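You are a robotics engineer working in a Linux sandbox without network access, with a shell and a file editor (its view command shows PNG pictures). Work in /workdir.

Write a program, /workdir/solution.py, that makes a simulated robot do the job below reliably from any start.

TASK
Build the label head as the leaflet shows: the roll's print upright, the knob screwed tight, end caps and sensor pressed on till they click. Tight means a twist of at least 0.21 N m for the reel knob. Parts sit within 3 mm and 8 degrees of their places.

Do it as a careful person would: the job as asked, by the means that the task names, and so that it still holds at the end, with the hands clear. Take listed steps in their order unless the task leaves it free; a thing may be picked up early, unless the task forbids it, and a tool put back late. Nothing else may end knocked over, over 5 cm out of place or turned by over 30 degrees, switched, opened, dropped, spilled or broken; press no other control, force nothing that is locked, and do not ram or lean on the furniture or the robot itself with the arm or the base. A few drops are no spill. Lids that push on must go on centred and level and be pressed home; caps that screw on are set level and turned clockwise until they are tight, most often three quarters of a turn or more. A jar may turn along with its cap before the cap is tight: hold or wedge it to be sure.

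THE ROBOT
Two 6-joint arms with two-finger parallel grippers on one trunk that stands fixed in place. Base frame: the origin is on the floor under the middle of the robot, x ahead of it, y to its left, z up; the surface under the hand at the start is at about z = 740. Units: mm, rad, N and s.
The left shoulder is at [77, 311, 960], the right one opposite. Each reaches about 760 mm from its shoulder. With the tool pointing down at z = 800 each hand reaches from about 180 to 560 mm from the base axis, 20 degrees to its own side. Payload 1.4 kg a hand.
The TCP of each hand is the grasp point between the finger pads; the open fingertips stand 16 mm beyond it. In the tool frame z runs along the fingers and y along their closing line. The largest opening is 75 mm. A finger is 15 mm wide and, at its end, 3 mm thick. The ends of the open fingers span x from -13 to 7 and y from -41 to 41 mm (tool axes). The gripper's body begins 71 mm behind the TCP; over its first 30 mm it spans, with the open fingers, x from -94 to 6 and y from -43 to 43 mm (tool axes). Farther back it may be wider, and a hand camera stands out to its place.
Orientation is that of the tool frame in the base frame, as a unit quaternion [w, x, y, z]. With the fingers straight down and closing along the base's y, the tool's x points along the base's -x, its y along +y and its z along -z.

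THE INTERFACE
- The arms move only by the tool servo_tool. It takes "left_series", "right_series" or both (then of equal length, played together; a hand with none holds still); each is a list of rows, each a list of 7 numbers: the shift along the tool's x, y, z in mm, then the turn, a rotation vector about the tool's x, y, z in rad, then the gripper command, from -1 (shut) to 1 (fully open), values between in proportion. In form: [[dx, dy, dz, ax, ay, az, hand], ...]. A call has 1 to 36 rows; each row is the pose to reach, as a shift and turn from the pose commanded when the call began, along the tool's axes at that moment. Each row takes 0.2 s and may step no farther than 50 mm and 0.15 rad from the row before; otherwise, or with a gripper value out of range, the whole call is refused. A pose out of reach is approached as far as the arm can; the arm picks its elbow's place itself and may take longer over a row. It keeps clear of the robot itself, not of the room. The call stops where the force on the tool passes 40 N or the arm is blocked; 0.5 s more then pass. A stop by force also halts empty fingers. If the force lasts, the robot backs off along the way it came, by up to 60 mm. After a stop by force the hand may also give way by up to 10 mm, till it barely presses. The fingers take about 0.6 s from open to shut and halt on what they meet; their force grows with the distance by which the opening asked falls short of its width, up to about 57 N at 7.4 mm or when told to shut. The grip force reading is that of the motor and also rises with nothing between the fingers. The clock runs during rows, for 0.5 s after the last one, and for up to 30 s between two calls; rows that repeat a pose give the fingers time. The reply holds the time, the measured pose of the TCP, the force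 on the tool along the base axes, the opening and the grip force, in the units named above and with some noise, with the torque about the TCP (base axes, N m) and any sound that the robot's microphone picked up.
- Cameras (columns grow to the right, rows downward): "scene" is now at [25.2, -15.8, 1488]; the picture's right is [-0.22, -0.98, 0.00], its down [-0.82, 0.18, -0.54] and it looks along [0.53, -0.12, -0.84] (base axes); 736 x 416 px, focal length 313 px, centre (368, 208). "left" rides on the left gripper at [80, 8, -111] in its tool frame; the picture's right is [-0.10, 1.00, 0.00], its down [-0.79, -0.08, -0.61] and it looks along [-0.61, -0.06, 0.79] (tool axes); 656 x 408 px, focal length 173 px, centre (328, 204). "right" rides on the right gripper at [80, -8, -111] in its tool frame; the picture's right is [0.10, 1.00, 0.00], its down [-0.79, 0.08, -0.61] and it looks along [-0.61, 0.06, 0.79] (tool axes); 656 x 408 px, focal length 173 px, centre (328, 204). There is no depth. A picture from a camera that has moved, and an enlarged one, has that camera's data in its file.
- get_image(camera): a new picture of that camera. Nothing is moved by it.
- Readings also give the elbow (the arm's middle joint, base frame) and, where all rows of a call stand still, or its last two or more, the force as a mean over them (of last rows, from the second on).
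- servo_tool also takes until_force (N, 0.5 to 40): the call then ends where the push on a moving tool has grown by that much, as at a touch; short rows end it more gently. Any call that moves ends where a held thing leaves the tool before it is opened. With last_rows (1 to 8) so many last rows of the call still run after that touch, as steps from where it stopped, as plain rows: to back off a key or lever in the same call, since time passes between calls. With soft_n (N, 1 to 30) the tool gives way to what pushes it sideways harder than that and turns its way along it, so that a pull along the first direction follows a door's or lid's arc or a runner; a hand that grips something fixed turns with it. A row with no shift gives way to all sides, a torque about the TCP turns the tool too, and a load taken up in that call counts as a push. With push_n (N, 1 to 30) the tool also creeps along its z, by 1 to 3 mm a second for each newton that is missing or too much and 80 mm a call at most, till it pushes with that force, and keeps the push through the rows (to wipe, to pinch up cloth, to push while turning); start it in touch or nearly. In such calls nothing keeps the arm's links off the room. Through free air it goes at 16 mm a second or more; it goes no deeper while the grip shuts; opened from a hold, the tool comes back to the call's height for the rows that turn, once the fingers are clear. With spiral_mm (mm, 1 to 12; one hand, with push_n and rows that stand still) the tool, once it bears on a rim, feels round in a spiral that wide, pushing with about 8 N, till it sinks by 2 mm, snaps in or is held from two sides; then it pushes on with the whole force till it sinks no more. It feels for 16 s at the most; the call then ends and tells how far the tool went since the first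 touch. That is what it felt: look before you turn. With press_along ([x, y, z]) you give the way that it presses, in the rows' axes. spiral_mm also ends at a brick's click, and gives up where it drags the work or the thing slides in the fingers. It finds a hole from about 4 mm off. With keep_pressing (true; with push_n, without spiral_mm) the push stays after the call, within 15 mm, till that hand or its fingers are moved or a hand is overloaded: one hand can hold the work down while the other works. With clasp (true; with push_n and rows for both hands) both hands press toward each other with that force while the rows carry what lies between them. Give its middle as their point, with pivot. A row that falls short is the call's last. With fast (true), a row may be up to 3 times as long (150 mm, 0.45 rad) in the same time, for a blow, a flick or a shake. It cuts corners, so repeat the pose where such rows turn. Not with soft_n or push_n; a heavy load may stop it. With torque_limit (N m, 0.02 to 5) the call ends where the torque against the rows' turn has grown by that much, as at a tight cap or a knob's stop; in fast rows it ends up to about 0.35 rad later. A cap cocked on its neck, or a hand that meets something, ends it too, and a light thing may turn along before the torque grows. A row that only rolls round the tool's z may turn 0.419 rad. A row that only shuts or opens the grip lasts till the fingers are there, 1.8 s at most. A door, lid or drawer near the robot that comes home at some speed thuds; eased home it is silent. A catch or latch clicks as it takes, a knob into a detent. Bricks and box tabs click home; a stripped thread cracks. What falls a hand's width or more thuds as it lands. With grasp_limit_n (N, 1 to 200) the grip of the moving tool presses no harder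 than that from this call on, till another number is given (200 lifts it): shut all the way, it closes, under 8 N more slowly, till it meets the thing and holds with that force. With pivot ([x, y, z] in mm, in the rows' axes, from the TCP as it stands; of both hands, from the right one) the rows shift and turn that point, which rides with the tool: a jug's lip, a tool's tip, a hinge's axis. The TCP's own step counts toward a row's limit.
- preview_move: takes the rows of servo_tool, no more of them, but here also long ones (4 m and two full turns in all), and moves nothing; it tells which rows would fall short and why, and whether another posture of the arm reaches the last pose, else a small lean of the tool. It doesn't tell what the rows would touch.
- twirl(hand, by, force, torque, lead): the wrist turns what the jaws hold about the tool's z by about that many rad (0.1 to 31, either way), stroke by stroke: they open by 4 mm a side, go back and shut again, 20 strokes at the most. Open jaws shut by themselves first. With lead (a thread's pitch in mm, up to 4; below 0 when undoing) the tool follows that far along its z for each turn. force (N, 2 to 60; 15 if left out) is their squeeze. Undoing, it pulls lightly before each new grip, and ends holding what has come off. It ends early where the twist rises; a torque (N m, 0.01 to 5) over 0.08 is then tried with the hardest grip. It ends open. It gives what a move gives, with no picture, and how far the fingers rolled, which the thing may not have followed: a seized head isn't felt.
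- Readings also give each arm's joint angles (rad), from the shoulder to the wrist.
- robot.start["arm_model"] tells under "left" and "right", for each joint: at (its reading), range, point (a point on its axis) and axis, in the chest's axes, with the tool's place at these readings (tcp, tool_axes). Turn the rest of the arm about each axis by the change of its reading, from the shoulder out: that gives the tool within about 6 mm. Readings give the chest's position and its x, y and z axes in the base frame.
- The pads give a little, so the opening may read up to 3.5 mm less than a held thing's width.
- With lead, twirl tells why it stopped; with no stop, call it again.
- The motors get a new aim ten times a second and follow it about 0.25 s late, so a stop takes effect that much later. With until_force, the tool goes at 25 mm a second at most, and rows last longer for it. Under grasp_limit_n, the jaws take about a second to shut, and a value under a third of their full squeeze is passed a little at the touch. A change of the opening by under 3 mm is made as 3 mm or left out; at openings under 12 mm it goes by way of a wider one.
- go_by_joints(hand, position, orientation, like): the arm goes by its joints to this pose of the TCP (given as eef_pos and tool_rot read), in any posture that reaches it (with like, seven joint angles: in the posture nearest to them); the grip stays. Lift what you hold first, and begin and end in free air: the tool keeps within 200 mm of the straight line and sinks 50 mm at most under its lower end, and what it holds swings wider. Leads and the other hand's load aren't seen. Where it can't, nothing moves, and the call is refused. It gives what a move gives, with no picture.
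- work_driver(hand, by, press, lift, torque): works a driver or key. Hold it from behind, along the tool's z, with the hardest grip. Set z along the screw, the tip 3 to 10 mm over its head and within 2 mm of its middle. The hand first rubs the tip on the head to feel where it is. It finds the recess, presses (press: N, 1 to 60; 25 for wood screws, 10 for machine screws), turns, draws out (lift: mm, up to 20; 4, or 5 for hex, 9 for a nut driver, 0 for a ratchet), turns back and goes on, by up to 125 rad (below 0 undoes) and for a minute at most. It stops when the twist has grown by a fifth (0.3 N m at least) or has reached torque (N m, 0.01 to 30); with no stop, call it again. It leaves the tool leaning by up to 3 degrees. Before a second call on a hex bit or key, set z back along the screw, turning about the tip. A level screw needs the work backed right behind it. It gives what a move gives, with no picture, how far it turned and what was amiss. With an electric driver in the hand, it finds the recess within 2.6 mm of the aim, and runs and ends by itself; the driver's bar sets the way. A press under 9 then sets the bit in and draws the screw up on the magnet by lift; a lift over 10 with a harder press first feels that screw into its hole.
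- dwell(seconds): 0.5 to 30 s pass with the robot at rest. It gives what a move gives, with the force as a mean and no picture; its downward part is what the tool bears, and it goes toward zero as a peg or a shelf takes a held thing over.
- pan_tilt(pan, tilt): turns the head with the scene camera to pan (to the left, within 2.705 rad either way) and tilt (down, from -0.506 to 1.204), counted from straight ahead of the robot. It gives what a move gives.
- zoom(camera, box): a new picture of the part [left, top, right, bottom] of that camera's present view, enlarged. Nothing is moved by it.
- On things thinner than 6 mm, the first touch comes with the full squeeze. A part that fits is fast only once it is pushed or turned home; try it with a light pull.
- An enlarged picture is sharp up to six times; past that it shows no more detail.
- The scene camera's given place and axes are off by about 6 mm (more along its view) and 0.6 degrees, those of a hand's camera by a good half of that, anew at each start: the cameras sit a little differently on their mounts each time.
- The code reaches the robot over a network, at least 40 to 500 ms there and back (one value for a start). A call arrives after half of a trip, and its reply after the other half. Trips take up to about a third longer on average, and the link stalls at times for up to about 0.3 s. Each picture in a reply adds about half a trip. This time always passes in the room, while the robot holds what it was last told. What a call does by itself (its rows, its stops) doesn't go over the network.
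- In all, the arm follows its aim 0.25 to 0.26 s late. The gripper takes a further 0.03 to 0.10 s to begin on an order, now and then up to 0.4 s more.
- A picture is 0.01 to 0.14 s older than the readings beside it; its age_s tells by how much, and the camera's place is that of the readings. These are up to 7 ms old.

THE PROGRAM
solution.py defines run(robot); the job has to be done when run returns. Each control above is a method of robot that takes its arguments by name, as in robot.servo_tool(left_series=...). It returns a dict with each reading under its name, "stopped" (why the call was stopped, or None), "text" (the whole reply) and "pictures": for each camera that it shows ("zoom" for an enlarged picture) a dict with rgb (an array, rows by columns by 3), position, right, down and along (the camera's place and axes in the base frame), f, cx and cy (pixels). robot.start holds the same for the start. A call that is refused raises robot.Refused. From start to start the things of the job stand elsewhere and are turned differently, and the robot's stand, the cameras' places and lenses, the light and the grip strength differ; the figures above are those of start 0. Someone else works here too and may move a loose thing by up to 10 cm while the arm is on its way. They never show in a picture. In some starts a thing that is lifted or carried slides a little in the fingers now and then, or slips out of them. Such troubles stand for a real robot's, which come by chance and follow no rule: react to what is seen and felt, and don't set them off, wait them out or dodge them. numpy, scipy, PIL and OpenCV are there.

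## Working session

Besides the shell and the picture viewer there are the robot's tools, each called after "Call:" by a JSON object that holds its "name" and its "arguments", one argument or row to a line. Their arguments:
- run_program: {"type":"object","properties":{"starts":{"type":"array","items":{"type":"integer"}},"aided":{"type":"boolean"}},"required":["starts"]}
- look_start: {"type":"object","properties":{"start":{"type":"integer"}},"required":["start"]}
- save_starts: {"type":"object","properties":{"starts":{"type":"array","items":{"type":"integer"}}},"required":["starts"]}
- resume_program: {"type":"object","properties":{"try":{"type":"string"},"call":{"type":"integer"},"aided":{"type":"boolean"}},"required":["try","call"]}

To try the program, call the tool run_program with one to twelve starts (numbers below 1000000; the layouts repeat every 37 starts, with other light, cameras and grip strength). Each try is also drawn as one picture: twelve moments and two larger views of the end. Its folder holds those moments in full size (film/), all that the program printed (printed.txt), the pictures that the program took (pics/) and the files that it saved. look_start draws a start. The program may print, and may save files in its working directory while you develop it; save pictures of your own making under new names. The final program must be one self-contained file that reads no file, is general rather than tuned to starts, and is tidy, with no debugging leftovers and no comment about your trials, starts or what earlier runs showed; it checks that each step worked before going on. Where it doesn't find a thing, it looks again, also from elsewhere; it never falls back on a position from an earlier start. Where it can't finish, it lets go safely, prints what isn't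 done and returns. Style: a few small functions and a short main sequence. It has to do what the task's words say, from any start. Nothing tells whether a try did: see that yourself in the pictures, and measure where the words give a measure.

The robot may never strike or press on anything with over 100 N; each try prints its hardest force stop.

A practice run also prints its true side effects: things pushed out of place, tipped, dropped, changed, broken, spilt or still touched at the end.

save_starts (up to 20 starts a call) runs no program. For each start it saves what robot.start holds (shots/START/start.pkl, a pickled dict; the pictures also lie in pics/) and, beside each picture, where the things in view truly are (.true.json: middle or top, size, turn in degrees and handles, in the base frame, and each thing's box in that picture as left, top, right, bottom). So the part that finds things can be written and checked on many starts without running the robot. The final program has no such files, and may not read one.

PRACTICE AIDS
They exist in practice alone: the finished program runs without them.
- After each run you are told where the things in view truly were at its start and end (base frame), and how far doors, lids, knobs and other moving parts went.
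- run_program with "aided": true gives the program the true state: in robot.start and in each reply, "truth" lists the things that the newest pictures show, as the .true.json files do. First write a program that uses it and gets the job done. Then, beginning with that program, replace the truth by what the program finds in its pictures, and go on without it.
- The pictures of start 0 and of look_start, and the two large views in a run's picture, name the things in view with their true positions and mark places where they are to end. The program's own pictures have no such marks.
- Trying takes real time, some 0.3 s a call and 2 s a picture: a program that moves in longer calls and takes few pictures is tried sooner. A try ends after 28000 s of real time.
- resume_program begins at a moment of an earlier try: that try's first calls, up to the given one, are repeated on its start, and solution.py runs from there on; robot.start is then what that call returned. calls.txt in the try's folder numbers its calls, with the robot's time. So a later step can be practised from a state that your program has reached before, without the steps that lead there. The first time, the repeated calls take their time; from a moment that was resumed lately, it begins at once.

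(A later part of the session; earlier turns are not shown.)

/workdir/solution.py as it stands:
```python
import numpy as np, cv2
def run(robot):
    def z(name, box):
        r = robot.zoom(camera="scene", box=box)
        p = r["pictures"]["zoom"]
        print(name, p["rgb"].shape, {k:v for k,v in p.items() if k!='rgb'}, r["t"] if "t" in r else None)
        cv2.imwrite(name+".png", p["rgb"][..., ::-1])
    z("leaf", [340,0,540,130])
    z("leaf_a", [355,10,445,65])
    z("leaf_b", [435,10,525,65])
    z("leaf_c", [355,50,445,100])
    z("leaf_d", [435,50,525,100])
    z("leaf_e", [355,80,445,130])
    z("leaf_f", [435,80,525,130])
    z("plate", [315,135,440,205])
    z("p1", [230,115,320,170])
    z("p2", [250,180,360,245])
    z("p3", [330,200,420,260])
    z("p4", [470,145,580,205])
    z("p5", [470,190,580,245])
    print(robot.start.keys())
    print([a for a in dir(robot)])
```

```bash
cd /workdir; cat > dev/logwrap.py <<'EOF'

# ---- development logging ----
import pickle as _pickle, time as _time
class _Log:
    def __init__(s, robot):
        s.r = robot; s.start = robot.start; s.Refused = robot.Refused; s.log = [("start", {}, robot.start, 0)]; s.n = 0
        s.f = open("log.pkl", "wb"); _pickle.dump(s.log[0], s.f)
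    def __getattr__(s, name):
        def call(**kw):
            t0 = _time.time()
            out = getattr(s.r, name)(**kw)
            s.n += 1
            _pickle.dump((name, kw, out, _time.time() - t0), s.f); s.f.flush()
            return out
        return call
_run = run
def run(robot):
    _run(_Log(robot))
EOF
cat > dev/probe1.py <<'EOF'
import numpy as np, cv2, time
from scipy.spatial.transform import Rotation as Ro
np.set_printoptions(precision=1,suppress=True,linewidth=200)
def rot(v): return Ro.from_rotvec(v).as_matrix()
def rv(R): return Ro.from_matrix(R).as_rotvec()
def quat(q): return Ro.from_quat([q[1],q[2],q[3],q[0]]).as_matrix()
DOWN=np.diag([-1.,1,-1])
def ori(head,tilt): return rot([0,0,np.radians(head)])@rot([0,-np.radians(tilt),0])@DOWN
class Arm:
    def __init__(s,robot,h):
        s.r=robot;s.h=h;s.take(robot.start);s.cp,s.cR=s.p,s.R;s.g=1
    def take(s,o):
        s.o=o;s.p=np.array(o[s.h+'_eef_pos']);s.R=quat(o[s.h+'_tool_rot'])
    def rows(s,rows,**kw):
        o=s.r.servo_tool(**{s.h+'_series':[list(map(float,r)) for r in rows]},**kw)
        s.cp=s.cp+s.cR@np.array(rows[-1][:3]);s.cR=s.cR@rot(rows[-1][3:6]);s.take(o);return o
    def go(s,p,R,step=30,hold=0,**kw):
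        d=s.cR.T@(np.array(p)-s.cp);w=rv(s.cR.T@R)
        n=int(max(1,np.ceil(np.linalg.norm(d)/step),np.ceil(np.linalg.norm(w)/0.12)))
        return s.rows([[*(d*min(k,n)/n),*(w*min(k,n)/n),s.g] for k in range(1,n+1+hold)],**kw)
    def rep(s,tag):
        print(tag,'t',s.o['t'],'p',s.p,'err',s.p-s.cp,np.degrees(rv(s.R@s.cR.T)),'F',s.o[s.h+'_contact_force'],s.o[s.h+'_torque'],s.o['stopped'])
def run(robot):
    t0=time.time()
    L,A=Arm(robot,'left'),Arm(robot,'right')
    o=L.go([200,520,960],ori(50,0));L.rep('L');print(o['text'],o['pictures'].keys())
    A.go([420,-60,900],ori(20,0));A.rep('A')
    A.go(A.cp,A.cR,hold=5);A.rep('hold')
    for ax in range(3):
        for st in [1,1,1,1,2,2,-1,-1,-1,-1,-2,-2]:
            A.go(A.cp+np.eye(3)[ax]*st,A.cR);A.rep(f'ax{ax} {st}')
    print('wall',time.time()-t0)
    for amp in (8,4,8,12):
        rows=[]
        for k in range(8):
            a=amp*(1-k/8)*(-1)**k
            rows.append([a,a*.8,a*.6,0,0,0,1])
        A.rows(rows+[[0,0,0,0,0,0,1]]);A.rep(f'dither{amp}')
    print('wall',time.time()-t0)
    for p,h,t in [([420,-60,900],20,0),([420,-60,870],-40,0),([420,-60,870],80,0),([420,0,870],30,25),([420,0,870],30,-25),([480,60,870],40,35),([380,0,870],-60,0)]:
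        A.go(p,ori(h,t));A.rep('pose')
        robot.get_image(camera='right')
    print('wall',time.time()-t0)
    A.go([420,-60,900],ori(20,0))
    for g in (1,0,-1):
        A.g=g;A.go(A.cp,A.cR,hold=4);print(A.o['right_finger_gap'])
        robot.zoom(camera='right',box=[218,150,438,290])
    A.go([200,-520,960],ori(-50,0))
    robot.get_image(camera='scene')
    print('wall',time.time()-t0)
EOF
cat dev/probe1.py dev/logwrap.py > solution.py
```

```text
(no output)
```

Call:
{"name": "run_program", "arguments": {
  "starts": [9],
  "aided": true
}}

```text
start 9: the program ran to its end; ended at 77 s after 66 calls; force stops 0; side effects: none; picture: runs/004_start9/film.png
truly, at the start (base frame, mm): label head plate middle [430.0, 0.0, 786.0], turned -90.0 degrees; reel hub middle [239.0, 229.0, 762.0], turned -61.0 degrees; narrow label roll middle [514.0, 344.0, 760.0], turned 61.0 degrees; reel disc middle [586.0, 94.0, 747.0], turned -7.0 degrees; guide roller middle [297.0, 102.0, 761.0], turned 111.0 degrees; guide roller middle [484.0, 256.0, 761.0], turned 53.0 degrees; drive roller middle [341.0, -391.0, 761.0], turned 163.0 degrees; card core middle [314.0, -270.0, 761.0], turned 27.0 degrees; peel block middle [283.0, -325.0, 761.0], turned -20.0 degrees; reel knob middle [336.0, 301.0, 748.0], turned 94.0 degrees; end cap middle [629.0, -19.0, 747.0], turned 104.0 degrees; end cap middle [374.0, -476.0, 747.0], turned 83.0 degrees; gap sensor middle [410.0, -213.0, 749.0], turned -29.0 degrees
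truly, at the end (base frame, mm): label head plate middle [430.0, 0.0, 786.0], turned -90.0 degrees; reel hub middle [239.0, 229.0, 762.0], turned -61.0 degrees; narrow label roll middle [514.0, 344.0, 760.0], turned 61.0 degrees; reel disc middle [586.0, 94.0, 747.0], turned -7.0 degrees; guide roller middle [297.0, 102.0, 761.0], turned 111.0 degrees; guide roller middle [484.0, 256.0, 761.0], turned 53.0 degrees; drive roller middle [341.0, -391.0, 761.0], turned 163.0 degrees; card core middle [314.0, -270.0, 761.0], turned 27.0 degrees; peel block middle [283.0, -325.0, 761.0], turned -20.0 degrees; reel knob middle [336.0, 301.0, 748.0], turned 94.0 degrees; end cap middle [629.0, -19.0, 747.0], turned 104.0 degrees; end cap middle [374.0, -476.0, 747.0], turned 83.0 degrees; gap sensor middle [410.0, -213.0, 749.0], turned -29.0 degrees
] F [1.0, 0.4, -0.2] [-0.02, 0.01, 0.0] None
ax2 1 t 30.1 p [418.9 -58.5 902.4] err [-1.1  1.5 -1.6] [-0.   0.2 -0.1] F [-1.8, -1.0, -1.3] [-0.02, 0.01, -0.02] None
ax2 2 t 30.9 p [419.3 -58.6 903.8] err [-0.7  1.4 -2.2] [ 0.1  0.1 -0.1] F [0.9, 0.2, -1.1] [-0.01, 0.0, -0.04] None
ax2 2 t 31.6 p [420.2 -59.1 908. ] err [0.2 0.9 0. ] [ 0.1 -0.1 -0.1] F [-1.8, -1.0, -1.0] [0.04, 0.01, -0.03] None
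ax2 -1 t 32.5 p [420.1 -59.1 906.6] err [ 0.1  0.9 -0.4] [ 0.1  0.  -0.1] F [0.6, 0.5, 0.1] [0.01, -0.01, -0.01] None
ax2 -1 t 33.2 p [419.6 -59.2 905.5] err [-0.4  0.8 -0.5] [ 0.1  0.1 -0.1] F [0.8, 1.1, 0.0] [0.02, 0.01, 0.02] None
ax2 -1 t 34.0 p [418.7 -59.6 903.3] err [-1.3  0.4 -1.7] [-0.2  0.3 -0.1] F [-2.1, -1.5, -1.0] [0.0, 0.0, 0.05] None
ax2 -1 t 34.9 p [418.9 -59.5 903.5] err [-1.1  0.5 -0.5] [-0.2  0.3 -0.1] F [-0.3, -0.4, 0.0] [-0.03, -0.02, -0.02] None
ax2 -2 t 35.7 p [419.  -59.6 901.5] err [-1.   0.4 -0.5] [-0.   0.2 -0.1] F [2.4, 2.0, -0.1] [0.02, 0.0, 0.01] None
ax2 -2 t 36.5 p [419.4 -59.5 899.6] err [-0.6  0.5 -0.4] [-0.   0.2 -0.1] F [-0.1, 0.7, 0.0] [-0.03, -0.01, 0.0] None
wall 26.00917673110962
dither8 t 38.9 p [419.3 -61.2 899.1] err [-0.7 -1.2 -0.9] [ 0.1  0.  -0.1] F [0.2, 0.0, -0.3] [0.01, -0.02, 0.01] None
dither4 t 41.3 p [420.4 -60.  900.6] err [0.4 0.  0.6] [ 0.1 -0.1  0. ] F [-0.5, -0.3, 0.4] [-0.03, 0.0, 0.0] None
dither8 t 43.7 p [420.9 -60.8 900. ] err [ 0.9 -0.8  0. ] [0.1 0.  0. ] F [0.2, 1.0, 0.5] [-0.01, 0.01, 0.0] None
dither12 t 46.1 p [420.1 -61.  898.6] err [ 0.1 -1.  -1.4] [0.1 0.1 0. ] F [2.2, 2.0, 0.6] [-0.02, -0.03, 0.01] None
wall 31.0355544090271
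pose t 46.9 p [420.  -61.2 898.3] err [ 0.  -1.2 -1.7] [-0.   0.1  0. ] F [1.1, -0.1, -0.4] [-0.01, -0.03, 0.02] None
pose t 49.4 p [418.7 -60.7 869.1] err [-1.3 -0.7 -0.9] [-0.2  0.2  0.4] F [2.0, 1.1, 0.2] [0.02, 0.04, 0.01] None
pose t 53.8 p [420.7 -60.8 867.7] err [ 0.7 -0.8 -2.3] [-0.2 -0.1 -0.3] F [0.3, -0.2, 0.7] [-0.02, 0.01, -0.04] None
pose t 56.3 p [419.6  -0.5 865.8] err [-0.4 -0.5 -4.2] [-0.3  0.4  0.4] F [0.3, 0.6, 0.7] [-0.04, 0.0, 0.03] None
pose t 58.1 p [419.9  -0.5 870.7] err [-0.1 -0.5  0.7] [ 12.2 -22.1   0.2] F [1.8, 1.0, 1.4] [-0.01, 0.02, -0.02] None
pose t 60.6 p [475.   54.1 901.6] err [-5.  -5.9 31.6] [ 12.2 -21.2   0. ] F [1.4, 1.5, -0.1] [-0.06, 0.02, -0.03] None
pose t 64.5 p [381.8   0.2 853. ] err [  1.8   0.2 -17. ] [ 12.  -21.6   0.5] F [1.9, 0.7, -0.9] [-0.03, 0.06, -0.02] None
wall 49.121594190597534
74.9
38.1
0.0
wall 59.78231430053711
```

```bash
cd /workdir; cat runs/004*/printed.txt | cut -c1-190; ls runs/004*/pics | wc -l
```

```text
L t 3.6 p [202.  519.4 960. ] err [ 2.  -0.6  0. ] [ 0.3 -0.1 -0.1] F [0.4, -0.7, -0.7] [0.05, 0.05, 0.01] None
t: 3.6
left_eef_pos: [202.0, 519.4, 960.0]
left_tool_rot: [0.002, -0.422, 0.907, 0.002]
left_contact_force: [0.4, -0.7, -0.7]
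left_torque: [0.05, 0.05, 0.01]
left_finger_gap: 74.9
left_finger_force: 0.0
left_joint angles: [-0.977, 0.124, 0.0, 1.773, 1.241, 1.571, -0.108]
left_elbow: [89.0, 342.9, 1222.0]
right_eef_pos: [304.2, -135.2, 1005.6]
right_tool_rot: [-0.004, -0.002, 1.0, 0.001]
right_contact_force: [-0.5, 0.1, -0.1]
right_torque: [0.02, 0.01, -0.02]
right_finger_gap: 74.9
right_finger_force: 0.1
right_joint angles: [0.517, 0.239, 0.0, 1.456, 1.452, 1.567, 0.515]
right_elbow: [132.1, -258.8, 1216.2]
left joints allow a turn about the tool's z of: [1.92, -2.269]
chest position: [0.0, 0.2, 960.0]
chest axes: [[1.0, 0.0, 0.0], [0.0, 1.0, 0.0], [0.0, 0.0, 1.0]]
head pan, tilt: [0.019, 1.082] dict_keys([])
A t 5.4 p [419.2 -61.8 900.6] err [-0.8 -1.8  0.6] [ 0.2  0.  -0.4] F [-2.9, -1.9, -0.9] [-0.02, -0.02, -0.01] None
hold t 7.2 p [419.4 -60.6 900.9] err [-0.6 -0.6  0.9] [ 0.2 -0.2 -0.3] F [-0.9, -1.0, 0.4] [0.0, 0.01, -0.01] None
ax0 1 t 8.0 p [420.7 -59.9 901. ] err [-0.3  0.1  1. ] [ 0.2 -0.2 -0.3] F [-0.7, -1.0, -0.5] [0.0, -0.02, -0.01] None
ax0 1 t 8.8 p [422.1 -59.6 901.1] err [0.1 0.4 1.1] [ 0.2 -0.2 -0.3] F [0.1, -1.0, -0.8] [0.03, -0.03, 0.01] None
ax0 1 t 9.6 p [422.8 -59.7 900.2] err [-0.2  0.3  0.2] [ 0.2 -0.2 -0.3] F [-1.1, -0.2, -0.5] [0.01, 0.0, 0.02] None
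ax0 1 t 10.4 p [423.8 -59.  901.3] err [-0.2  1.   1.3] [ 0.3 -0.2 -0.3] F [-0.7, -0.5, 0.3] [0.0, -0.03, -0.02] None
ax0 2 t 11.4 p [424.8 -58.1 901.8] err [-1.2  1.9  1.8] [ 0.3 -0.3 -0.1] F [2.6, 1.8, 0.6] [-0.04, -0.03, 0.0] None
ax0 2 t 12.2 p [426.8 -59.3 900.7] err [-1.2  0.7  0.7] [ 0.2 -0.2 -0.1] F [-3.7, -1.2, -1.5] [0.0, -0.01, 0.0] None
ax0 -1 t 13.0 p [426.8 -59.1 900.8] err [-0.2  0.9  0.8] [ 0.2 -0.3 -0.1] F [-0.8, -0.7, 0.3] [0.02, -0.04, 0.01] None
ax0 -1 t 13.8 p [426.6 -58.9 900.4] err [0.6 1.1 0.4] [ 0.2 -0.3 -0.1] F [0.8, 0.5, 0.6] [0.0, 0.01, -0.01] None
ax0 -1 t 14.6 p [424.3 -59.3 898.4] err [-0.7  0.7 -1.6] [-0.   0.2 -0.1] F [3.2, 1.6, 0.8] [0.0, 0.01, -0.01] None
ax0 -1 t 15.4 p [423.8 -59.7 896.7] err [-0.2  0.3 -3.3] [-0.1  0.3  0. ] F [2.6, 2.0, 1.4] [-0.02, 0.01, -0.02] None
ax0 -2 t 16.2 p [421.7 -59.7 897.2] err [-0.3  0.3 -2.8] [-0.2  0.3  0.1] F [4.4, 1.4, 0.7] [-0.03, 0.02, 0.04] None
ax0 -2 t 17.0 p [419.9 -60.8 897.6] err [-0.1 -0.8 -2.4] [-0.2  0.3  0. ] F [0.9, 0.4, -0.2] [-0.03, 0.01, 0.02] None
ax1 1 t 17.8 p [419.7 -60.5 897.3] err [-0.3 -1.5 -2.7] [-0.1  0.3  0. ] F [0.3, 0.2, -0.3] [-0.01, 0.0, 0.03] None
ax1 1 t 18.6 p [420.1 -60.3 897.8] err [ 0.1 -2.3 -2.2] [-0.1  0.3  0. ] F [0.0, -0.5, -0.4] [0.01, 0.0, 0.01] None
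ax1 1 t 19.4 p [419.9 -58.7 898.7] err [-0.1 -1.7 -1.3] [-0.   0.1  0. ] F [-0.2, 0.0, -0.5] [-0.03, 0.0, 0.0] None
ax1 1 t 20.2 p [421.6 -56.5 902.5] err [ 1.6 -0.5  2.5] [ 0.3 -0.3  0. ] F [-1.4, -0.8, -0.2] [0.0, 0.0, 0.01] None
ax1 2 t 21.0 p [420.9 -54.2 901.9] err [ 0.9 -0.2  1.9] [ 0.2 -0.2  0.1] F [-2.0, -0.2, -0.2] [0.03, 0.01, 0.04] None
ax1 2 t 21.8 p [421.  -52.5 902.2] err [ 1.  -0.5  2.2] [ 0.3 -0.2  0.1] F [-2.5, -2.1, -1.1] [0.02, 0.02, 0.01] None
ax1 -1 t 22.6 p [421.1 -53.2 901.5] err [ 1.1 -0.2  1.5] [ 0.1 -0.1  0.1] F [0.7, -0.2, -0.4] [-0.01, 0.0, 0.03] None
ax1 -1 t 23.4 p [420.1 -54.4 899.1] err [ 0.1 -0.4 -0.9] [0.1 0.1 0. ] F [0.1, -0.1, 0.1] [-0.02, -0.01, 0.01] None
ax1 -1 t 24.2 p [419.8 -55.3 898. ] err [-0.2 -0.3 -2. ] [-0.2  0.2  0. ] F [0.4, 1.4, 0.7] [-0.02, 0.03, 0.01] None
ax1 -1 t 25.0 p [419.7 -55.3 897.9] err [-0.3  0.7 -2.1] [-0.2  0.2  0. ] F [0.3, 0.5, 0.4] [0.0, 0.05, 0.0] None
ax1 -2 t 25.8 p [418.9 -57.3 898.7] err [-1.1  0.7 -1.3] [-0.2  0.3 -0.1] F [2.6, 1.4, -0.3] [-0.03, 0.04, -0.03] None
ax1 -2 t 26.6 p [418.6 -59.2 898.2] err [-1.4  0.8 -1.8] [-0.2  0.3 -0.1] F [2.9, 1.1, 0.7] [-0.03, 0.04, -0.05] None
ax2 1 t 27.6 p [418.3 -59.5 897.8] err [-1.7  0.5 -3.2] [-0.3  0.5 -0.1] F [-2.6, -1.2, -1.1] [0.0, -0.02, -0.02] None
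ax2 1 t 28.4 p [418.3 -59.1 898.1] err [-1.7  0.9 -3.9] [-0.2  0.4 -0.1] F [0.7, 0.1, -0.5] [-0.01, 0.0, -0.02] None
ax2 1 t 29.2 p [418.5 -59.1 899.5] err [-1.5  0.9 -3.5] [-0.1  0.3 -0.1] F [1.0, 0.4, -0.2] [-0.02, 0.01, 0.0] None
ax2 1 t 30.1 p [418.9 -58.5 902.4] err [-1.1  1.5 -1.6] [-0.   0.2 -0.1] F [-1.8, -1.0, -1.3] [-0.02, 0.01, -0.02] None
ax2 2 t 30.9 p [419.3 -58.6 903.8] err [-0.7  1.4 -2.2] [ 0.1  0.1 -0.1] F [0.9, 0.2, -1.1] [-0.01, 0.0, -0.04] None
ax2 2 t 31.6 p [420.2 -59.1 908. ] err [0.2 0.9 0. ] [ 0.1 -0.1 -0.1] F [-1.8, -1.0, -1.0] [0.04, 0.01, -0.03] None
ax2 -1 t 32.5 p [420.1 -59.1 906.6] err [ 0.1  0.9 -0.4] [ 0.1  0.  -0.1] F [0.6, 0.5, 0.1] [0.01, -0.01, -0.01] None
ax2 -1 t 33.2 p [419.6 -59.2 905.5] err [-0.4  0.8 -0.5] [ 0.1  0.1 -0.1] F [0.8, 1.1, 0.0] [0.02, 0.01, 0.02] None
ax2 -1 t 34.0 p [418.7 -59.6 903.3] err [-1.3  0.4 -1.7] [-0.2  0.3 -0.1] F [-2.1, -1.5, -1.0] [0.0, 0.0, 0.05] None
ax2 -1 t 34.9 p [418.9 -59.5 903.5] err [-1.1  0.5 -0.5] [-0.2  0.3 -0.1] F [-0.3, -0.4, 0.0] [-0.03, -0.02, -0.02] None
ax2 -2 t 35.7 p [419.  -59.6 901.5] err [-1.   0.4 -0.5] [-0.   0.2 -0.1] F [2.4, 2.0, -0.1] [0.02, 0.0, 0.01] None
ax2 -2 t 36.5 p [419.4 -59.5 899.6] err [-0.6  0.5 -0.4] [-0.   0.2 -0.1] F [-0.1, 0.7, 0.0] [-0.03, -0.01, 0.0] None
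wall 26.00917673110962
dither8 t 38.9 p [419.3 -61.2 899.1] err [-0.7 -1.2 -0.9] [ 0.1  0.  -0.1] F [0.2, 0.0, -0.3] [0.01, -0.02, 0.01] None
dither4 t 41.3 p [420.4 -60.  900.6] err [0.4 0.  0.6] [ 0.1 -0.1  0. ] F [-0.5, -0.3, 0.4] [-0.03, 0.0, 0.0] None
dither8 t 43.7 p [420.9 -60.8 900. ] err [ 0.9 -0.8  0. ] [0.1 0.  0. ] F [0.2, 1.0, 0.5] [-0.01, 0.01, 0.0] None
dither12 t 46.1 p [420.1 -61.  898.6] err [ 0.1 -1.  -1.4] [0.1 0.1 0. ] F [2.2, 2.0, 0.6] [-0.02, -0.03, 0.01] None
wall 31.0355544090271
pose t 46.9 p [420.  -61.2 898.3] err [ 0.  -1.2 -1.7] [-0.   0.1  0. ] F [1.1, -0.1, -0.4] [-0.01, -0.03, 0.02] None
pose t 49.4 p [418.7 -60.7 869.1] err [-1.3 -0.7 -0.9] [-0.2  0.2  0.4] F [2.0, 1.1, 0.2] [0.02, 0.04, 0.01] None
pose t 53.8 p [420.7 -60.8 867.7] err [ 0.7 -0.8 -2.3] [-0.2 -0.1 -0.3] F [0.3, -0.2, 0.7] [-0.02, 0.01, -0.04] None
pose t 56.3 p [419.6  -0.5 865.8] err [-0.4 -0.5 -4.2] [-0.3  0.4  0.4] F [0.3, 0.6, 0.7] [-0.04, 0.0, 0.03] None
pose t 58.1 p [419.9  -0.5 870.7] err [-0.1 -0.5  0.7] [ 12.2 -22.1   0.2] F [1.8, 1.0, 1.4] [-0.01, 0.02, -0.02] None
pose t 60.6 p [475.   54.1 901.6] err [-5.  -5.9 31.6] [ 12.2 -21.2   0. ] F [1.4, 1.5, -0.1] [-0.06, 0.02, -0.03] None
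pose t 64.5 p [381.8   0.2 853. ] err [  1.8   0.2 -17. ] [ 12.  -21.6   0.5] F [1.9, 0.7, -0.9] [-0.03, 0.06, -0.02] None
wall 49.121594190597534
74.9
38.1
0.0
wall 59.78231430053711
28
```

```bash
cd /workdir; cat > dev/lg.py <<'EOF'
import pickle,glob,numpy as np,cv2
np.set_printoptions(precision=2,suppress=True,linewidth=200)
def load(n):
    f=open(glob.glob(f'/workdir/runs/{n:03d}_*/log.pkl')[0],'rb'); L=[]
    while True:
        try: L.append(pickle.load(f))
        except Exception: break
    return L
def pics(L): return [(i,k,p) for i,l in enumerate(L) for k,p in l[2].get('pictures',{}).items()]
def sheet(ims,cols,name,scale=1):
    H=max(m.shape[0] for m in ims);W=max(m.shape[1] for m in ims)
    rows=-(-len(ims)//cols);S=np.zeros((rows*H,cols*W,3),np.uint8)
    for i,m in enumerate(ims): S[i//cols*H:i//cols*H+m.shape[0],i%cols*W:i%cols*W+m.shape[1]]=m
    if scale!=1: S=cv2.resize(S,None,fx=scale,fy=scale,interpolation=cv2.INTER_AREA)
    cv2.imwrite('/workdir/pics/'+name+'.png',S[...,::-1])
EOF
python3 -c "
import sys; sys.path.insert(0,'dev')
from lg import *
L=load(4); P=pics(L)
print([(i,k,p['rgb'].shape,p['f'],round(L[i][3],1)) for i,k,p in P])
sheet([p['rgb'] for i,k,p in P[3:7]+P[8:9]+P[10:13]],2,'a')
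print(L[-3][2]['text']); print(L[-4][2]['text'][:300]); print([l[2]['text'] for l in L if l[0]=='servo_tool'][-8][-700:])
"
```

```text
[(0, 'scene', (416, 736, 3), 288.8, 0), (0, 'right', (408, 656, 3), 173.1, 0), (0, 'left', (408, 656, 3), 173.1, 0), (45, 'right', (408, 656, 3), 173.1, 1.2), (47, 'right', (408, 656, 3), 173.1, 1.3), (49, 'right', (408, 656, 3), 173.1, 1.2), (51, 'right', (408, 656, 3), 173.1, 0.9), (53, 'right', (408, 656, 3), 173.1, 1.0), (55, 'right', (408, 656, 3), 173.1, 1.1), (57, 'right', (408, 656, 3), 173.1, 0.8), (60, 'zoom', (408, 656, 3), 504.5, 0.9), (62, 'zoom', (408, 656, 3), 504.5, 0.9), (64, 'zoom', (408, 656, 3), 504.5, 1.1), (66, 'scene', (416, 736, 3), 288.8, 0.9)]
2.91 times; it has an f, cx and cy of its own
t: 73.2
left_eef_pos: [202.2, 520.4, 960.7]
left_tool_rot: [0.003, -0.422, 0.907, 0.002]
left_contact_force: [-0.5, 0.1, -0.7]
left_mean force: [0.03, -0.23, -0.27]
left_torque: [-0.01, -0.01, 0.0]
left_finger_gap: 74.9
left_finger_force: 0.0
left_joint angles: [-0.979, 0.126, 0.0, 1.768, 1.241, 1.5
1.241, 1.573, -0.108]
left_elbow: [90.1, 344.0, 1222.1]
right_eef_pos: [419.9, -0.5, 870.7]
right_tool_rot: [0.003, -0.26, 0.966, -0.004]
right_contact_force: [1.8, 1.0, 1.4]
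right_torque: [-0.01, 0.02, -0.02]
right_finger_gap: 74.9
right_finger_force: 0.0
right_joint angles: [0.682, 1.176, 0.0, 0.435, 1.527, 1.58, 0.157]
right_elbow: [265.1, -134.1, 1061.1]
right hand out of reach, approached as far as the arm can: row 5 (row 5: joint 4 at its end (1 is at the shoulder); short by 1.0 mm and 0.105 rad)
right joints allow a turn about the tool's z of: [1.92, -2.269]
chest position: [0.0, 0.2, 960.0]
chest axes: [[1.0, 0.0, 0.0], [0.0, 1.0, 0.0], [0.0, 0.0, 1.0]]
head pan, tilt: [0.019, 1.082]
```

View /workdir/pics/a.png

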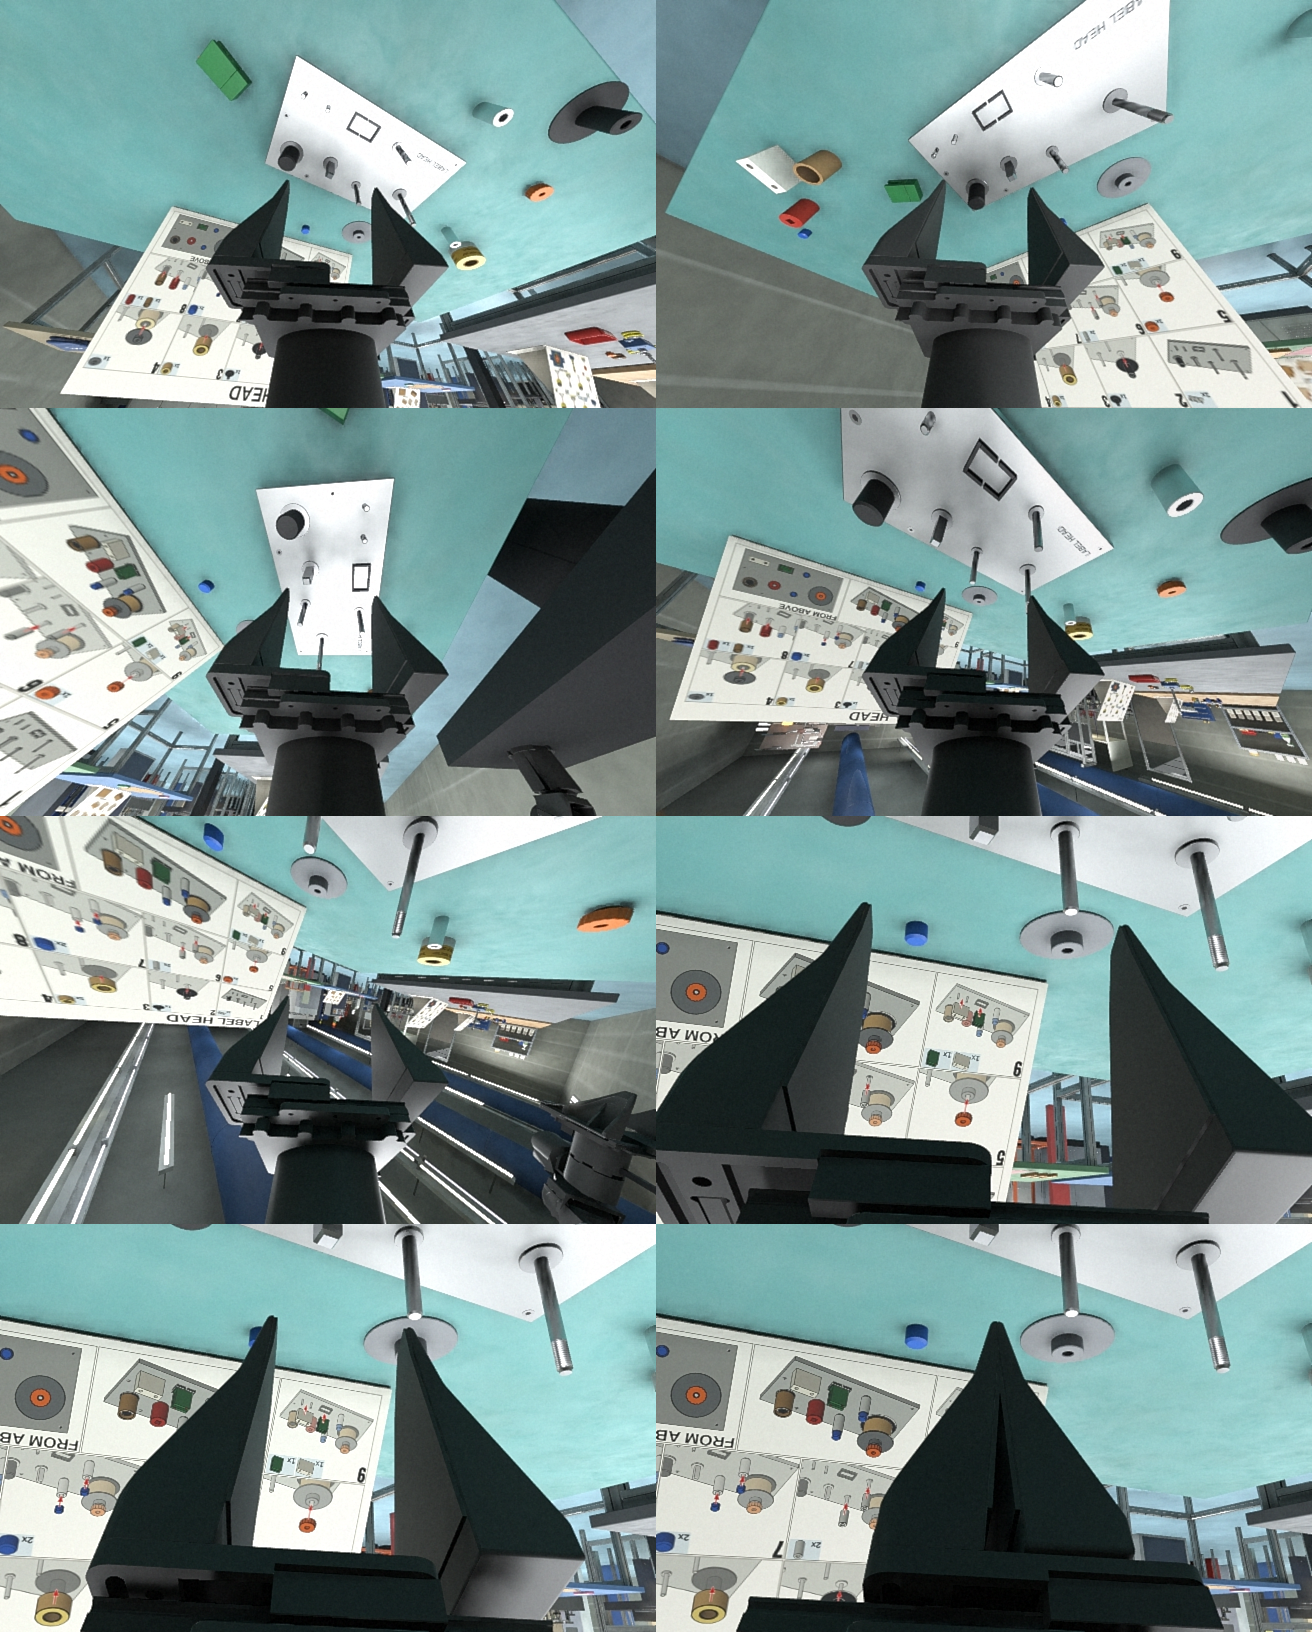

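```bash
cd /workdir; cat > dev/base.py <<'EOF'
import numpy as np, cv2, time
from scipy.spatial.transform import Rotation as Ro
np.set_printoptions(precision=1,suppress=True,linewidth=200)
def rot(v): return Ro.from_rotvec(v).as_matrix()
def rv(R): return Ro.from_matrix(R).as_rotvec()
def quat(q): return Ro.from_quat([q[1],q[2],q[3],q[0]]).as_matrix()
DOWN=np.diag([-1.,1,-1])
def ori(head,tilt): return rot([0,0,np.radians(head)])@rot([0,-np.radians(tilt),0])@DOWN
def ik(h,p,R):
    C=np.array(p)-44*R[:,0]-166.3*R[:,2]-[60,300 if h=='left' else -300,960]
    a=np.arctan2(C[1],C[0])
    pitch,side,roll=Ro.from_matrix(rot([0,0,-a])@R@DOWN).as_euler('YXZ')
    r=np.hypot(C[0],C[1])+74*np.sin(pitch)-20; z=C[2]+74*np.cos(pitch)
    c=(r*r+z*z-264**2-252.24**2)/(2*264*252.24)
    if c>0.99: return None
    b=np.arccos(c); q2=np.arctan2(r,z)-np.arctan2(252.24*np.sin(b),264+252.24*np.cos(b)); q3=b+0.2402
    q4=pitch+np.pi-q2-q3
    if abs(q4)>1.5 or abs(roll)>2.0 or abs(side)>1.5: return None
    return np.array([a,q2,q3,q4,side,roll])
class Arm:
    def __init__(s,robot,h):
        s.r=robot;s.h=h;s.take(robot.start);s.cp,s.cR=s.p,s.R;s.g=1
    def take(s,o):
        s.o=o;s.p=np.array(o[s.h+'_eef_pos']);s.R=quat(o[s.h+'_tool_rot'])
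    def rows(s,rows,**kw):
        o=s.r.servo_tool(**{s.h+'_series':[list(map(float,r)) for r in rows]},**kw)
        s.cp=s.cp+s.cR@np.array(rows[-1][:3]);s.cR=s.cR@rot(rows[-1][3:6]);s.take(o)
        if o['stopped'] or 'out of reach' in o['text']: print('RESYNC',o['stopped'],[l for l in o['text'].split('\n') if 'reach' in l]); s.cp,s.cR=s.p,s.R
        return o
    def go(s,p,R,step=30,hold=0,**kw):
        d=s.cR.T@(np.array(p)-s.cp);w=rv(s.cR.T@R)
        n=int(max(1,np.ceil(np.linalg.norm(d)/step),np.ceil(np.linalg.norm(w)/0.12)))
        return s.rows([[*(d*min(k,n)/n),*(w*min(k,n)/n),s.g] for k in range(1,n+1+hold)],**kw)
    def rep(s,tag):
        print(tag,'t',s.o['t'],'p',s.p,'err',s.p-s.cp,np.degrees(rv(s.R@s.cR.T)),'F',s.o[s.h+'_contact_force'],s.o[s.h+'_torque'],s.o['stopped'])
    def az(s,p): return np.degrees(np.arctan2(p[1]-(300 if s.h=='left' else -300),p[0]-60))
def zoom_at(robot,cam,pic,X,half):
    Y=np.array([pic['right'],pic['down'],pic['along']])@(np.array(X)-pic['position'])
    u,v=Y[:2]/Y[2]*pic['f']+[pic['cx'],pic['cy']]; r=half*pic['f']/Y[2]
    H,W=pic['rgb'].shape[:2]
    return robot.zoom(camera=cam,box=[int(max(0,u-r)),int(max(0,v-r)),int(min(W,u+r)),int(min(H,v+r))])
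EOF
cat > dev/probe2.py <<'EOF'
def run(robot):
    L,A=Arm(robot,'left'),Arm(robot,'right')
    things={(t['name'],tuple(t['centre'])):t for t in robot.start['truth']}
    L.go([180,540,950],ori(60,0)); A.go([180,-540,950],ori(-60,0))
    o=robot.get_image(camera='scene'); pic=o['pictures']['scene']
    things.update({(t['name'],tuple(t['centre'])):t for t in o['truth']})
    for t in things.values():
        zoom_at(robot,'scene',pic,t['centre'],110 if 'plate' in t['name'] else 45)
    for t in things.values():
        if 'plate' in t['name']: continue
        c=np.array(t['centre']); arm,other=(L,A) if c[1]>0 else (A,L)
        for tilt in (0,10,20,30,40):
            R=ori(arm.az(c),tilt); p=c+[0,0,60]+np.array([0,0,0])
            p[2]=max(p[2],830 if tilt<15 else 880)
            if ik(arm.h,p,R) is not None and ik(arm.h,[p[0],p[1],900],R) is not None: break
        else: continue
        arm.go([p[0],p[1],900],R); arm.go(p,R,hold=2)
        pic=robot.get_image(camera=arm.h)['pictures'][arm.h]
        zoom_at(robot,arm.h,pic,c,55)
        arm.go([p[0],p[1],900],R)
        if arm is L and c[1]<200: L.go([250,400,930],ori(30,0))
    A.go([180,-540,950],ori(-60,0))
    L.go([180,540,950],ori(60,0))
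    c=np.array([t for t in things.values() if 'plate' in t['name']][0]['centre'])
    for arm in (L,A):
        for off,dh,tilt in (([0,0],0,15),([30,0],50,10),([0,30],-50,10)):
            p=np.array([c[0]+off[0],c[1]+off[1],880.]); R=ori(arm.az(p)+dh,tilt)
            while ik(arm.h,p,R) is None and tilt<35: tilt+=5; R=ori(arm.az(p)+dh,tilt)
            arm.go(p,R,hold=2)
            pic=robot.get_image(camera=arm.h)['pictures'][arm.h]
            zoom_at(robot,arm.h,pic,[c[0],c[1],760],110)
        if arm is L: L.go([180,540,950],ori(60,0))
    for k in range(12):
        A.take(robot.dwell(seconds=0.5 if k<8 else 3)); A.rep('dwell')
    # gripper from the side and front
    A.go([350,-130,900],ori(0,0))
    L.go([330,330,950],ori(-20,10)); L.go([390,130,1000],ori(-85,45),hold=3)
    for hd in (0,90):
        A.go([350,-130,900],ori(hd,0),hold=3)
        pic=robot.get_image(camera='left')['pictures']['left']
        zoom_at(robot,'left',pic,[350,-130,980],140)
        pic=robot.get_image(camera='scene')['pictures']['scene']
        zoom_at(robot,'scene',pic,[350,-130,980],140)
EOF
cat dev/base.py dev/probe2.py dev/logwrap.py > solution.py
```

```text
(no output)
```

Call:
{"name": "run_program", "arguments": {
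  "starts": [9,5],
  "aided": true
}}

```text
start 9: the program ran to its end; ended at 147 s after 119 calls; force stops 0; side effects: none; picture: runs/005_start9/film.png
truly, at the start (base frame, mm): label head plate middle [430.0, 0.0, 786.0], turned -90.0 degrees; reel hub middle [239.0, 229.0, 762.0], turned -61.0 degrees; narrow label roll middle [514.0, 344.0, 760.0], turned 61.0 degrees; reel disc middle [586.0, 94.0, 747.0], turned -7.0 degrees; guide roller middle [297.0, 102.0, 761.0], turned 111.0 degrees; guide roller middle [484.0, 256.0, 761.0], turned 53.0 degrees; drive roller middle [341.0, -391.0, 761.0], turned 163.0 degrees; card core middle [314.0, -270.0, 761.0], turned 27.0 degrees; peel block middle [283.0, -325.0, 761.0], turned -20.0 degrees; reel knob middle [336.0, 301.0, 748.0], turned 94.0 degrees; end cap middle [629.0, -19.0, 747.0], turned 104.0 degrees; end cap middle [374.0, -476.0, 747.0], turned 83.0 degrees; gap sensor middle [410.0, -213.0, 749.0], turned -29.0 degrees
truly, at the end (base frame, mm): label head plate middle [430.0, 0.0, 786.0], turned -90.0 degrees; reel hub middle [239.0, 229.0, 762.0], turned -61.0 degrees; narrow label roll middle [514.0, 344.0, 760.0], turned 61.0 degrees; reel disc middle [586.0, 94.0, 747.0], turned -7.0 degrees; guide roller middle [297.0, 102.0, 761.0], turned 111.0 degrees; guide roller middle [484.0, 256.0, 761.0], turned 53.0 degrees; drive roller middle [341.0, -391.0, 761.0], turned 163.0 degrees; card core middle [314.0, -270.0, 761.0], turned 27.0 degrees; peel block middle [283.0, -325.0, 761.0], turned -20.0 degrees; reel knob middle [336.0, 301.0, 748.0], turned 94.0 degrees; end cap middle [629.0, -19.0, 747.0], turned 104.0 degrees; end cap middle [374.0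, -476.0, 747.0], turned 83.0 degrees; gap sensor middle [410.0, -213.0, 749.0], turned -29.0 degrees; label head leaflet middle [778.0, -74.0, 873.0], turned -85.0 degrees
dwell t 110.7 p [429.7  29.9 878.2] err [-0.3 -0.1 -1.8] [0.  0.2 0.3] F [0.3, -0.2, -0.9] [0.05, 0.02, -0.01] None
dwell t 111.8 p [429.7  30.  878.2] err [-0.3  0.  -1.8] [0.  0.2 0.3] F [0.0, -0.4, -1.1] [0.0, 0.03, 0.02] None
dwell t 112.8 p [429.7  30.  878.2] err [-0.3  0.  -1.8] [0.  0.2 0.3] F [-0.5, -1.3, -0.6] [0.0, -0.02, 0.03] None
dwell t 113.9 p [429.7  30.  878.2] err [-0.3  0.  -1.8] [0.  0.2 0.3] F [0.2, 0.5, 0.4] [0.05, -0.01, 0.03] None
dwell t 115.0 p [429.7  30.  878.2] err [-0.3  0.  -1.8] [0.  0.2 0.3] F [-0.4, -0.7, 0.8] [0.0, -0.03, 0.02] None
dwell t 116.1 p [429.7  30.  878.3] err [-0.3  0.  -1.7] [0.  0.2 0.3] F [0.3, 0.5, 0.0] [0.03, -0.02, 0.02] None
dwell t 117.2 p [429.7  30.  878.3] err [-0.3  0.  -1.7] [0.  0.2 0.3] F [0.1, -0.3, 0.7] [-0.02, 0.0, 0.03] None
dwell t 118.3 p [429.7  30.1 878.3] err [-0.3  0.1 -1.7] [0.  0.2 0.3] F [-0.2, -1.2, 0.7] [-0.01, -0.01, 0.04] None
dwell t 121.9 p [429.7  30.1 878.3] err [-0.3  0.1 -1.7] [0.  0.2 0.3] F [-0.2, -0.3, 0.4] [0.01, -0.02, 0.0] None
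dwell t 125.5 p [429.7  30.1 878.4] err [-0.3  0.1 -1.6] [0.  0.2 0.3] F [-0.8, 0.0, -0.4] [0.03, 0.01, 0.02] None
dwell t 129.1 p [429.7  30.2 878.5] err [-0.3  0.2 -1.5] [0.  0.2 0.3] F [-0.3, -0.3, -0.8] [0.01, 0.03, 0.02] None
dwell t 132.7 p [429.8  30.2 878.5] err [-0.2  0.2 -1.5] [0.  0.2 0.3] F [-0.4, 0.2, -0.9] [-0.03, 0.03, 0.01] None

start 5: the program ran to its end; ended at 148 s after 124 calls; force stops 0; side effects: none; picture: runs/005_start5/film.png
truly, at the start (base frame, mm): label head plate middle [417.0, -19.0, 786.0], turned -89.0 degrees; reel hub middle [483.0, 379.0, 762.0], turned -174.0 degrees; narrow label roll middle [261.0, -8.0, 760.0], turned 75.0 degrees; reel disc middle [270.0, 162.0, 747.0], turned 81.0 degrees; guide roller middle [432.0, 214.0, 761.0], turned 12.0 degrees; guide roller middle [265.0, 84.0, 761.0], turned -113.0 degrees; drive roller middle [532.0, -304.0, 761.0], turned 162.0 degrees; card core middle [347.0, -205.0, 761.0], turned 166.0 degrees; peel block middle [540.0, -14.0, 761.0], turned -14.0 degrees; reel knob middle [297.0, 287.0, 748.0], turned -120.0 degrees; end cap middle [309.0, -125.0, 747.0], turned -59.0 degrees; end cap middle [368.0, -432.0, 747.0], turned 39.0 degrees; gap sensor middle [466.0, -262.0, 749.0], turned -2.0 degrees
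truly, at the end (base frame, mm): label head plate middle [417.0, -19.0, 786.0], turned -89.0 degrees; reel hub middle [483.0, 379.0, 762.0], turned -174.0 degrees; narrow label roll middle [303.0, -69.0, 760.0], turned 65.0 degrees; reel disc middle [270.0, 162.0, 747.0], turned 81.0 degrees; guide roller middle [432.0, 214.0, 761.0], turned 12.0 degrees; guide roller middle [265.0, 84.0, 761.0], turned -113.0 degrees; drive roller middle [532.0, -304.0, 761.0], turned 162.0 degrees; card core middle [347.0, -205.0, 761.0], turned 166.0 degrees; peel block middle [540.0, -14.0, 761.0], turned -14.0 degrees; reel knob middle [297.0, 287.0, 748.0], turned -120.0 degrees; end cap middle [309.0, -125.0, 747.0], turned -59.0 degrees; end cap middle [368.0, -432.0, 747.0], turned 39.0 degrees; gap sensor middle [466.0, -262.0, 749.0], turned -2.0 degrees; label head leaflet middle [757.0, -37.0, 873.0], turned -71.0 degrees
RESYNC None ['left hand out of reach, approached as far as the arm can: row 11 (row 11: the arm would meet the other arm; short by 18.0 mm and 0.052 rad)']
RESYNC None ['left hand out of reach, approached as far as the arm can: row 1 (row 1: the arm would meet the other arm; short by 25.0 mm and 0.017 rad)']
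RESYNC None ['left hand out of reach, approached as far as the arm can: row 1 (row 1: the arm would meet the other arm; short by 18.0 mm and 0.052 rad)']
RESYNC None ['left hand out of reach, approached as far as the arm can: row 5 (row 5: the arm would meet the other arm; short by 29.0 mm and 0.087 rad)']
RESYNC None ['left hand out of reach, approached as far as the arm can: row 1 (row 1: the arm would meet the other arm; short by 26.0 mm and 0.052 rad)']
RESYNC None ['left hand out of reach, approached as far as the arm can: row 1 (row 1: the arm would meet the other arm; short by 27.0 mm and 0.07 rad)']
dwell t 111.9 p [417.7  10.3 877. ] err [ 0.7 -0.7 -3. ] [0.1 0.2 0.2] F [0.3, 0.8, -0.4] [0.01, 0.02, 0.01] None
dwell t 113.0 p [417.7  10.3 877.1] err [ 0.7 -0.7 -2.9] [0.1 0.2 0.2] F [0.9, 0.6, -0.4] [0.0, 0.0, 0.02] None
dwell t 114.0 p [417.6  10.3 877.1] err [ 0.6 -0.7 -2.9] [0.1 0.2 0.2] F [-0.1, 0.7, 0.0] [0.01, 0.03, 0.04] None
dwell t 115.1 p [417.6  10.4 877.1] err [ 0.6 -0.6 -2.9] [0.1 0.2 0.2] F [0.6, 0.7, 0.3] [0.0, -0.02, 0.02] None
dwell t 116.2 p [417.6  10.4 877.1] err [ 0.6 -0.6 -2.9] [0.1 0.2 0.2] F [0.0, 1.6, -0.4] [-0.01, 0.0, 0.0] None
dwell t 117.2 p [417.6  10.4 877.1] err [ 0.6 -0.6 -2.9] [0.1 0.2 0.2] F [0.4, -0.3, -0.1] [0.04, 0.04, -0.01] None
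dwell t 118.2 p [417.6  10.4 877.2] err [ 0.6 -0.6 -2.8] [0.1 0.2 0.2] F [0.0, 0.7, 0.7] [0.02, -0.01, 0.03] None
dwell t 119.3 p [417.5  10.4 877.2] err [ 0.5 -0.6 -2.8] [0.1 0.2 0.2] F [0.4, 0.2, -0.6] [0.01, 0.0, 0.02] None
dwell t 122.8 p [417.5  10.5 877.2] err [ 0.5 -0.5 -2.8] [0.1 0.2 0.2] F [1.0, 0.6, 0.1] [0.0, 0.02, -0.02] None
dwell t 126.4 p [417.4  10.5 877.3] err [ 0.4 -0.5 -2.7] [0.1 0.2 0.2] F [0.1, 0.8, -0.5] [0.02, 0.01, 0.02] None
dwell t 129.9 p [417.4  10.5 877.4] err [ 0.4 -0.5 -2.6] [0.1 0.2 0.2] F [1.1, 0.9, -0.3] [0.01, -0.02, 0.0] None
dwell t 133.5 p [417.3  10.6 877.4] err [ 0.3 -0.4 -2.6] [0.1 0.2 0.2] F [-0.1, 0.4, 1.0] [0.03, -0.01, -0.02] None
```

```bash
cd /workdir; ls runs; python3 -c "
import sys; sys.path.insert(0,'dev')
from lg import *
for n in (5,6):
    L=load(n); print(len(L), sum(l[3] for l in L), len(pics(L)))
"; ls -la --time-style=full-iso runs/00[56]*/log.pkl runs/00[56]*/solution.py
```

```text
002_start1
003_start1
004_start9
005_start5
005_start9
120 131.36415004730225 59
-rw-r--r-- 1 agent agent 51605626 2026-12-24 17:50:52.610113500 +0000 runs/005_start5/log.pkl
-rw-r--r-- 1 agent agent     5325 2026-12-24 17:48:39.005325735 +0000 runs/005_start5/solution.py
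-rw-r--r-- 1 agent agent 49979079 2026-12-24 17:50:52.526113496 +0000 runs/005_start9/log.pkl
-rw-r--r-- 1 agent agent     5325 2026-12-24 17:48:40.154953168 +0000 runs/005_start9/solution.pyTraceback (most recent call last):
  File "<string>", line 5, in <module>
    L=load(n); print(len(L), sum(l[3] for l in L), len(pics(L)))
  File "/workdir/dev/lg.py", line 4, in load
    f=open(glob.glob(f'/workdir/runs/{n:03d}_*/log.pkl')[0],'rb'); L=[]
           ~~~~~~~~~~~~~~~~~~~~~~~~~~~~~~~~~~~~~~~~~~~~~^^^
IndexError: list index out of range
```

```bash
cd /workdir; sed -i "s|def load(n):|def load(n,s='*'):|; s|f'/workdir/runs/{n:03d}_\*/log.pkl'|f'/workdir/runs/{n:03d}_start{s}/log.pkl'|" dev/lg.py; python3 -c "
import sys; sys.path.insert(0,'dev')
from lg import *
L=load(5,9); P=pics(L)
print([(j,i,k[0]) for j,(i,k,p) in enumerate(P)])
sheet([P[j][2]['rgb'] for j in (-7,-5,-3,-1)],2,'a')
Z=[p['rgb'][:,124:532] for i,k,p in P[17:39] if k=='zoom']
sheet(Z,4,'b')
print([t for t in L[-2][2]['truth'] if 'leaf' in t['name']])
"
```

```text
[(0, 0, 's'), (1, 0, 'r'), (2, 0, 'l'), (3, 3, 's'), (4, 4, 'z'), (5, 5, 'z'), (6, 6, 'z'), (7, 7, 'z'), (8, 8, 'z'), (9, 9, 'z'), (10, 10, 'z'), (11, 11, 'z'), (12, 12, 'z'), (13, 13, 'z'), (14, 14, 'z'), (15, 15, 'z'), (16, 16, 'z'), (17, 19, 'l'), (18, 20, 'z'), (19, 24, 'l'), (20, 25, 'z'), (21, 29, 'l'), (22, 30, 'z'), (23, 35, 'l'), (24, 36, 'z'), (25, 41, 'l'), (26, 42, 'z'), (27, 46, 'r'), (28, 47, 'z'), (29, 51, 'r'), (30, 52, 'z'), (31, 56, 'r'), (32, 57, 'z'), (33, 61, 'l'), (34, 62, 'z'), (35, 66, 'r'), (36, 67, 'z'), (37, 71, 'r'), (38, 72, 'z'), (39, 77, 'l'), (40, 78, 'z'), (41, 80, 'l'), (42, 81, 'z'), (43, 83, 'l'), (44, 84, 'z'), (45, 87, 'r'), (46, 88, 'z'), (47, 90, 'r'), (48, 91, 'z'), (49, 93, 'r'), (50, 94, 'z'), (51, 111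, 'l'), (52, 112, 'z'), (53, 113, 's'), (54, 114, 'z'), (55, 116, 'l'), (56, 117, 'z'), (57, 118, 's'), (58, 119, 'z')]
[{'name': 'label head leaflet', 'centre': [778.0, -74.0, 873.0], 'size': [420.0, 193.0, 265.0], 'yaw': -85.0, 'tilt': 0, 'foot_top_z': [740.0, 1005.0]}]
```

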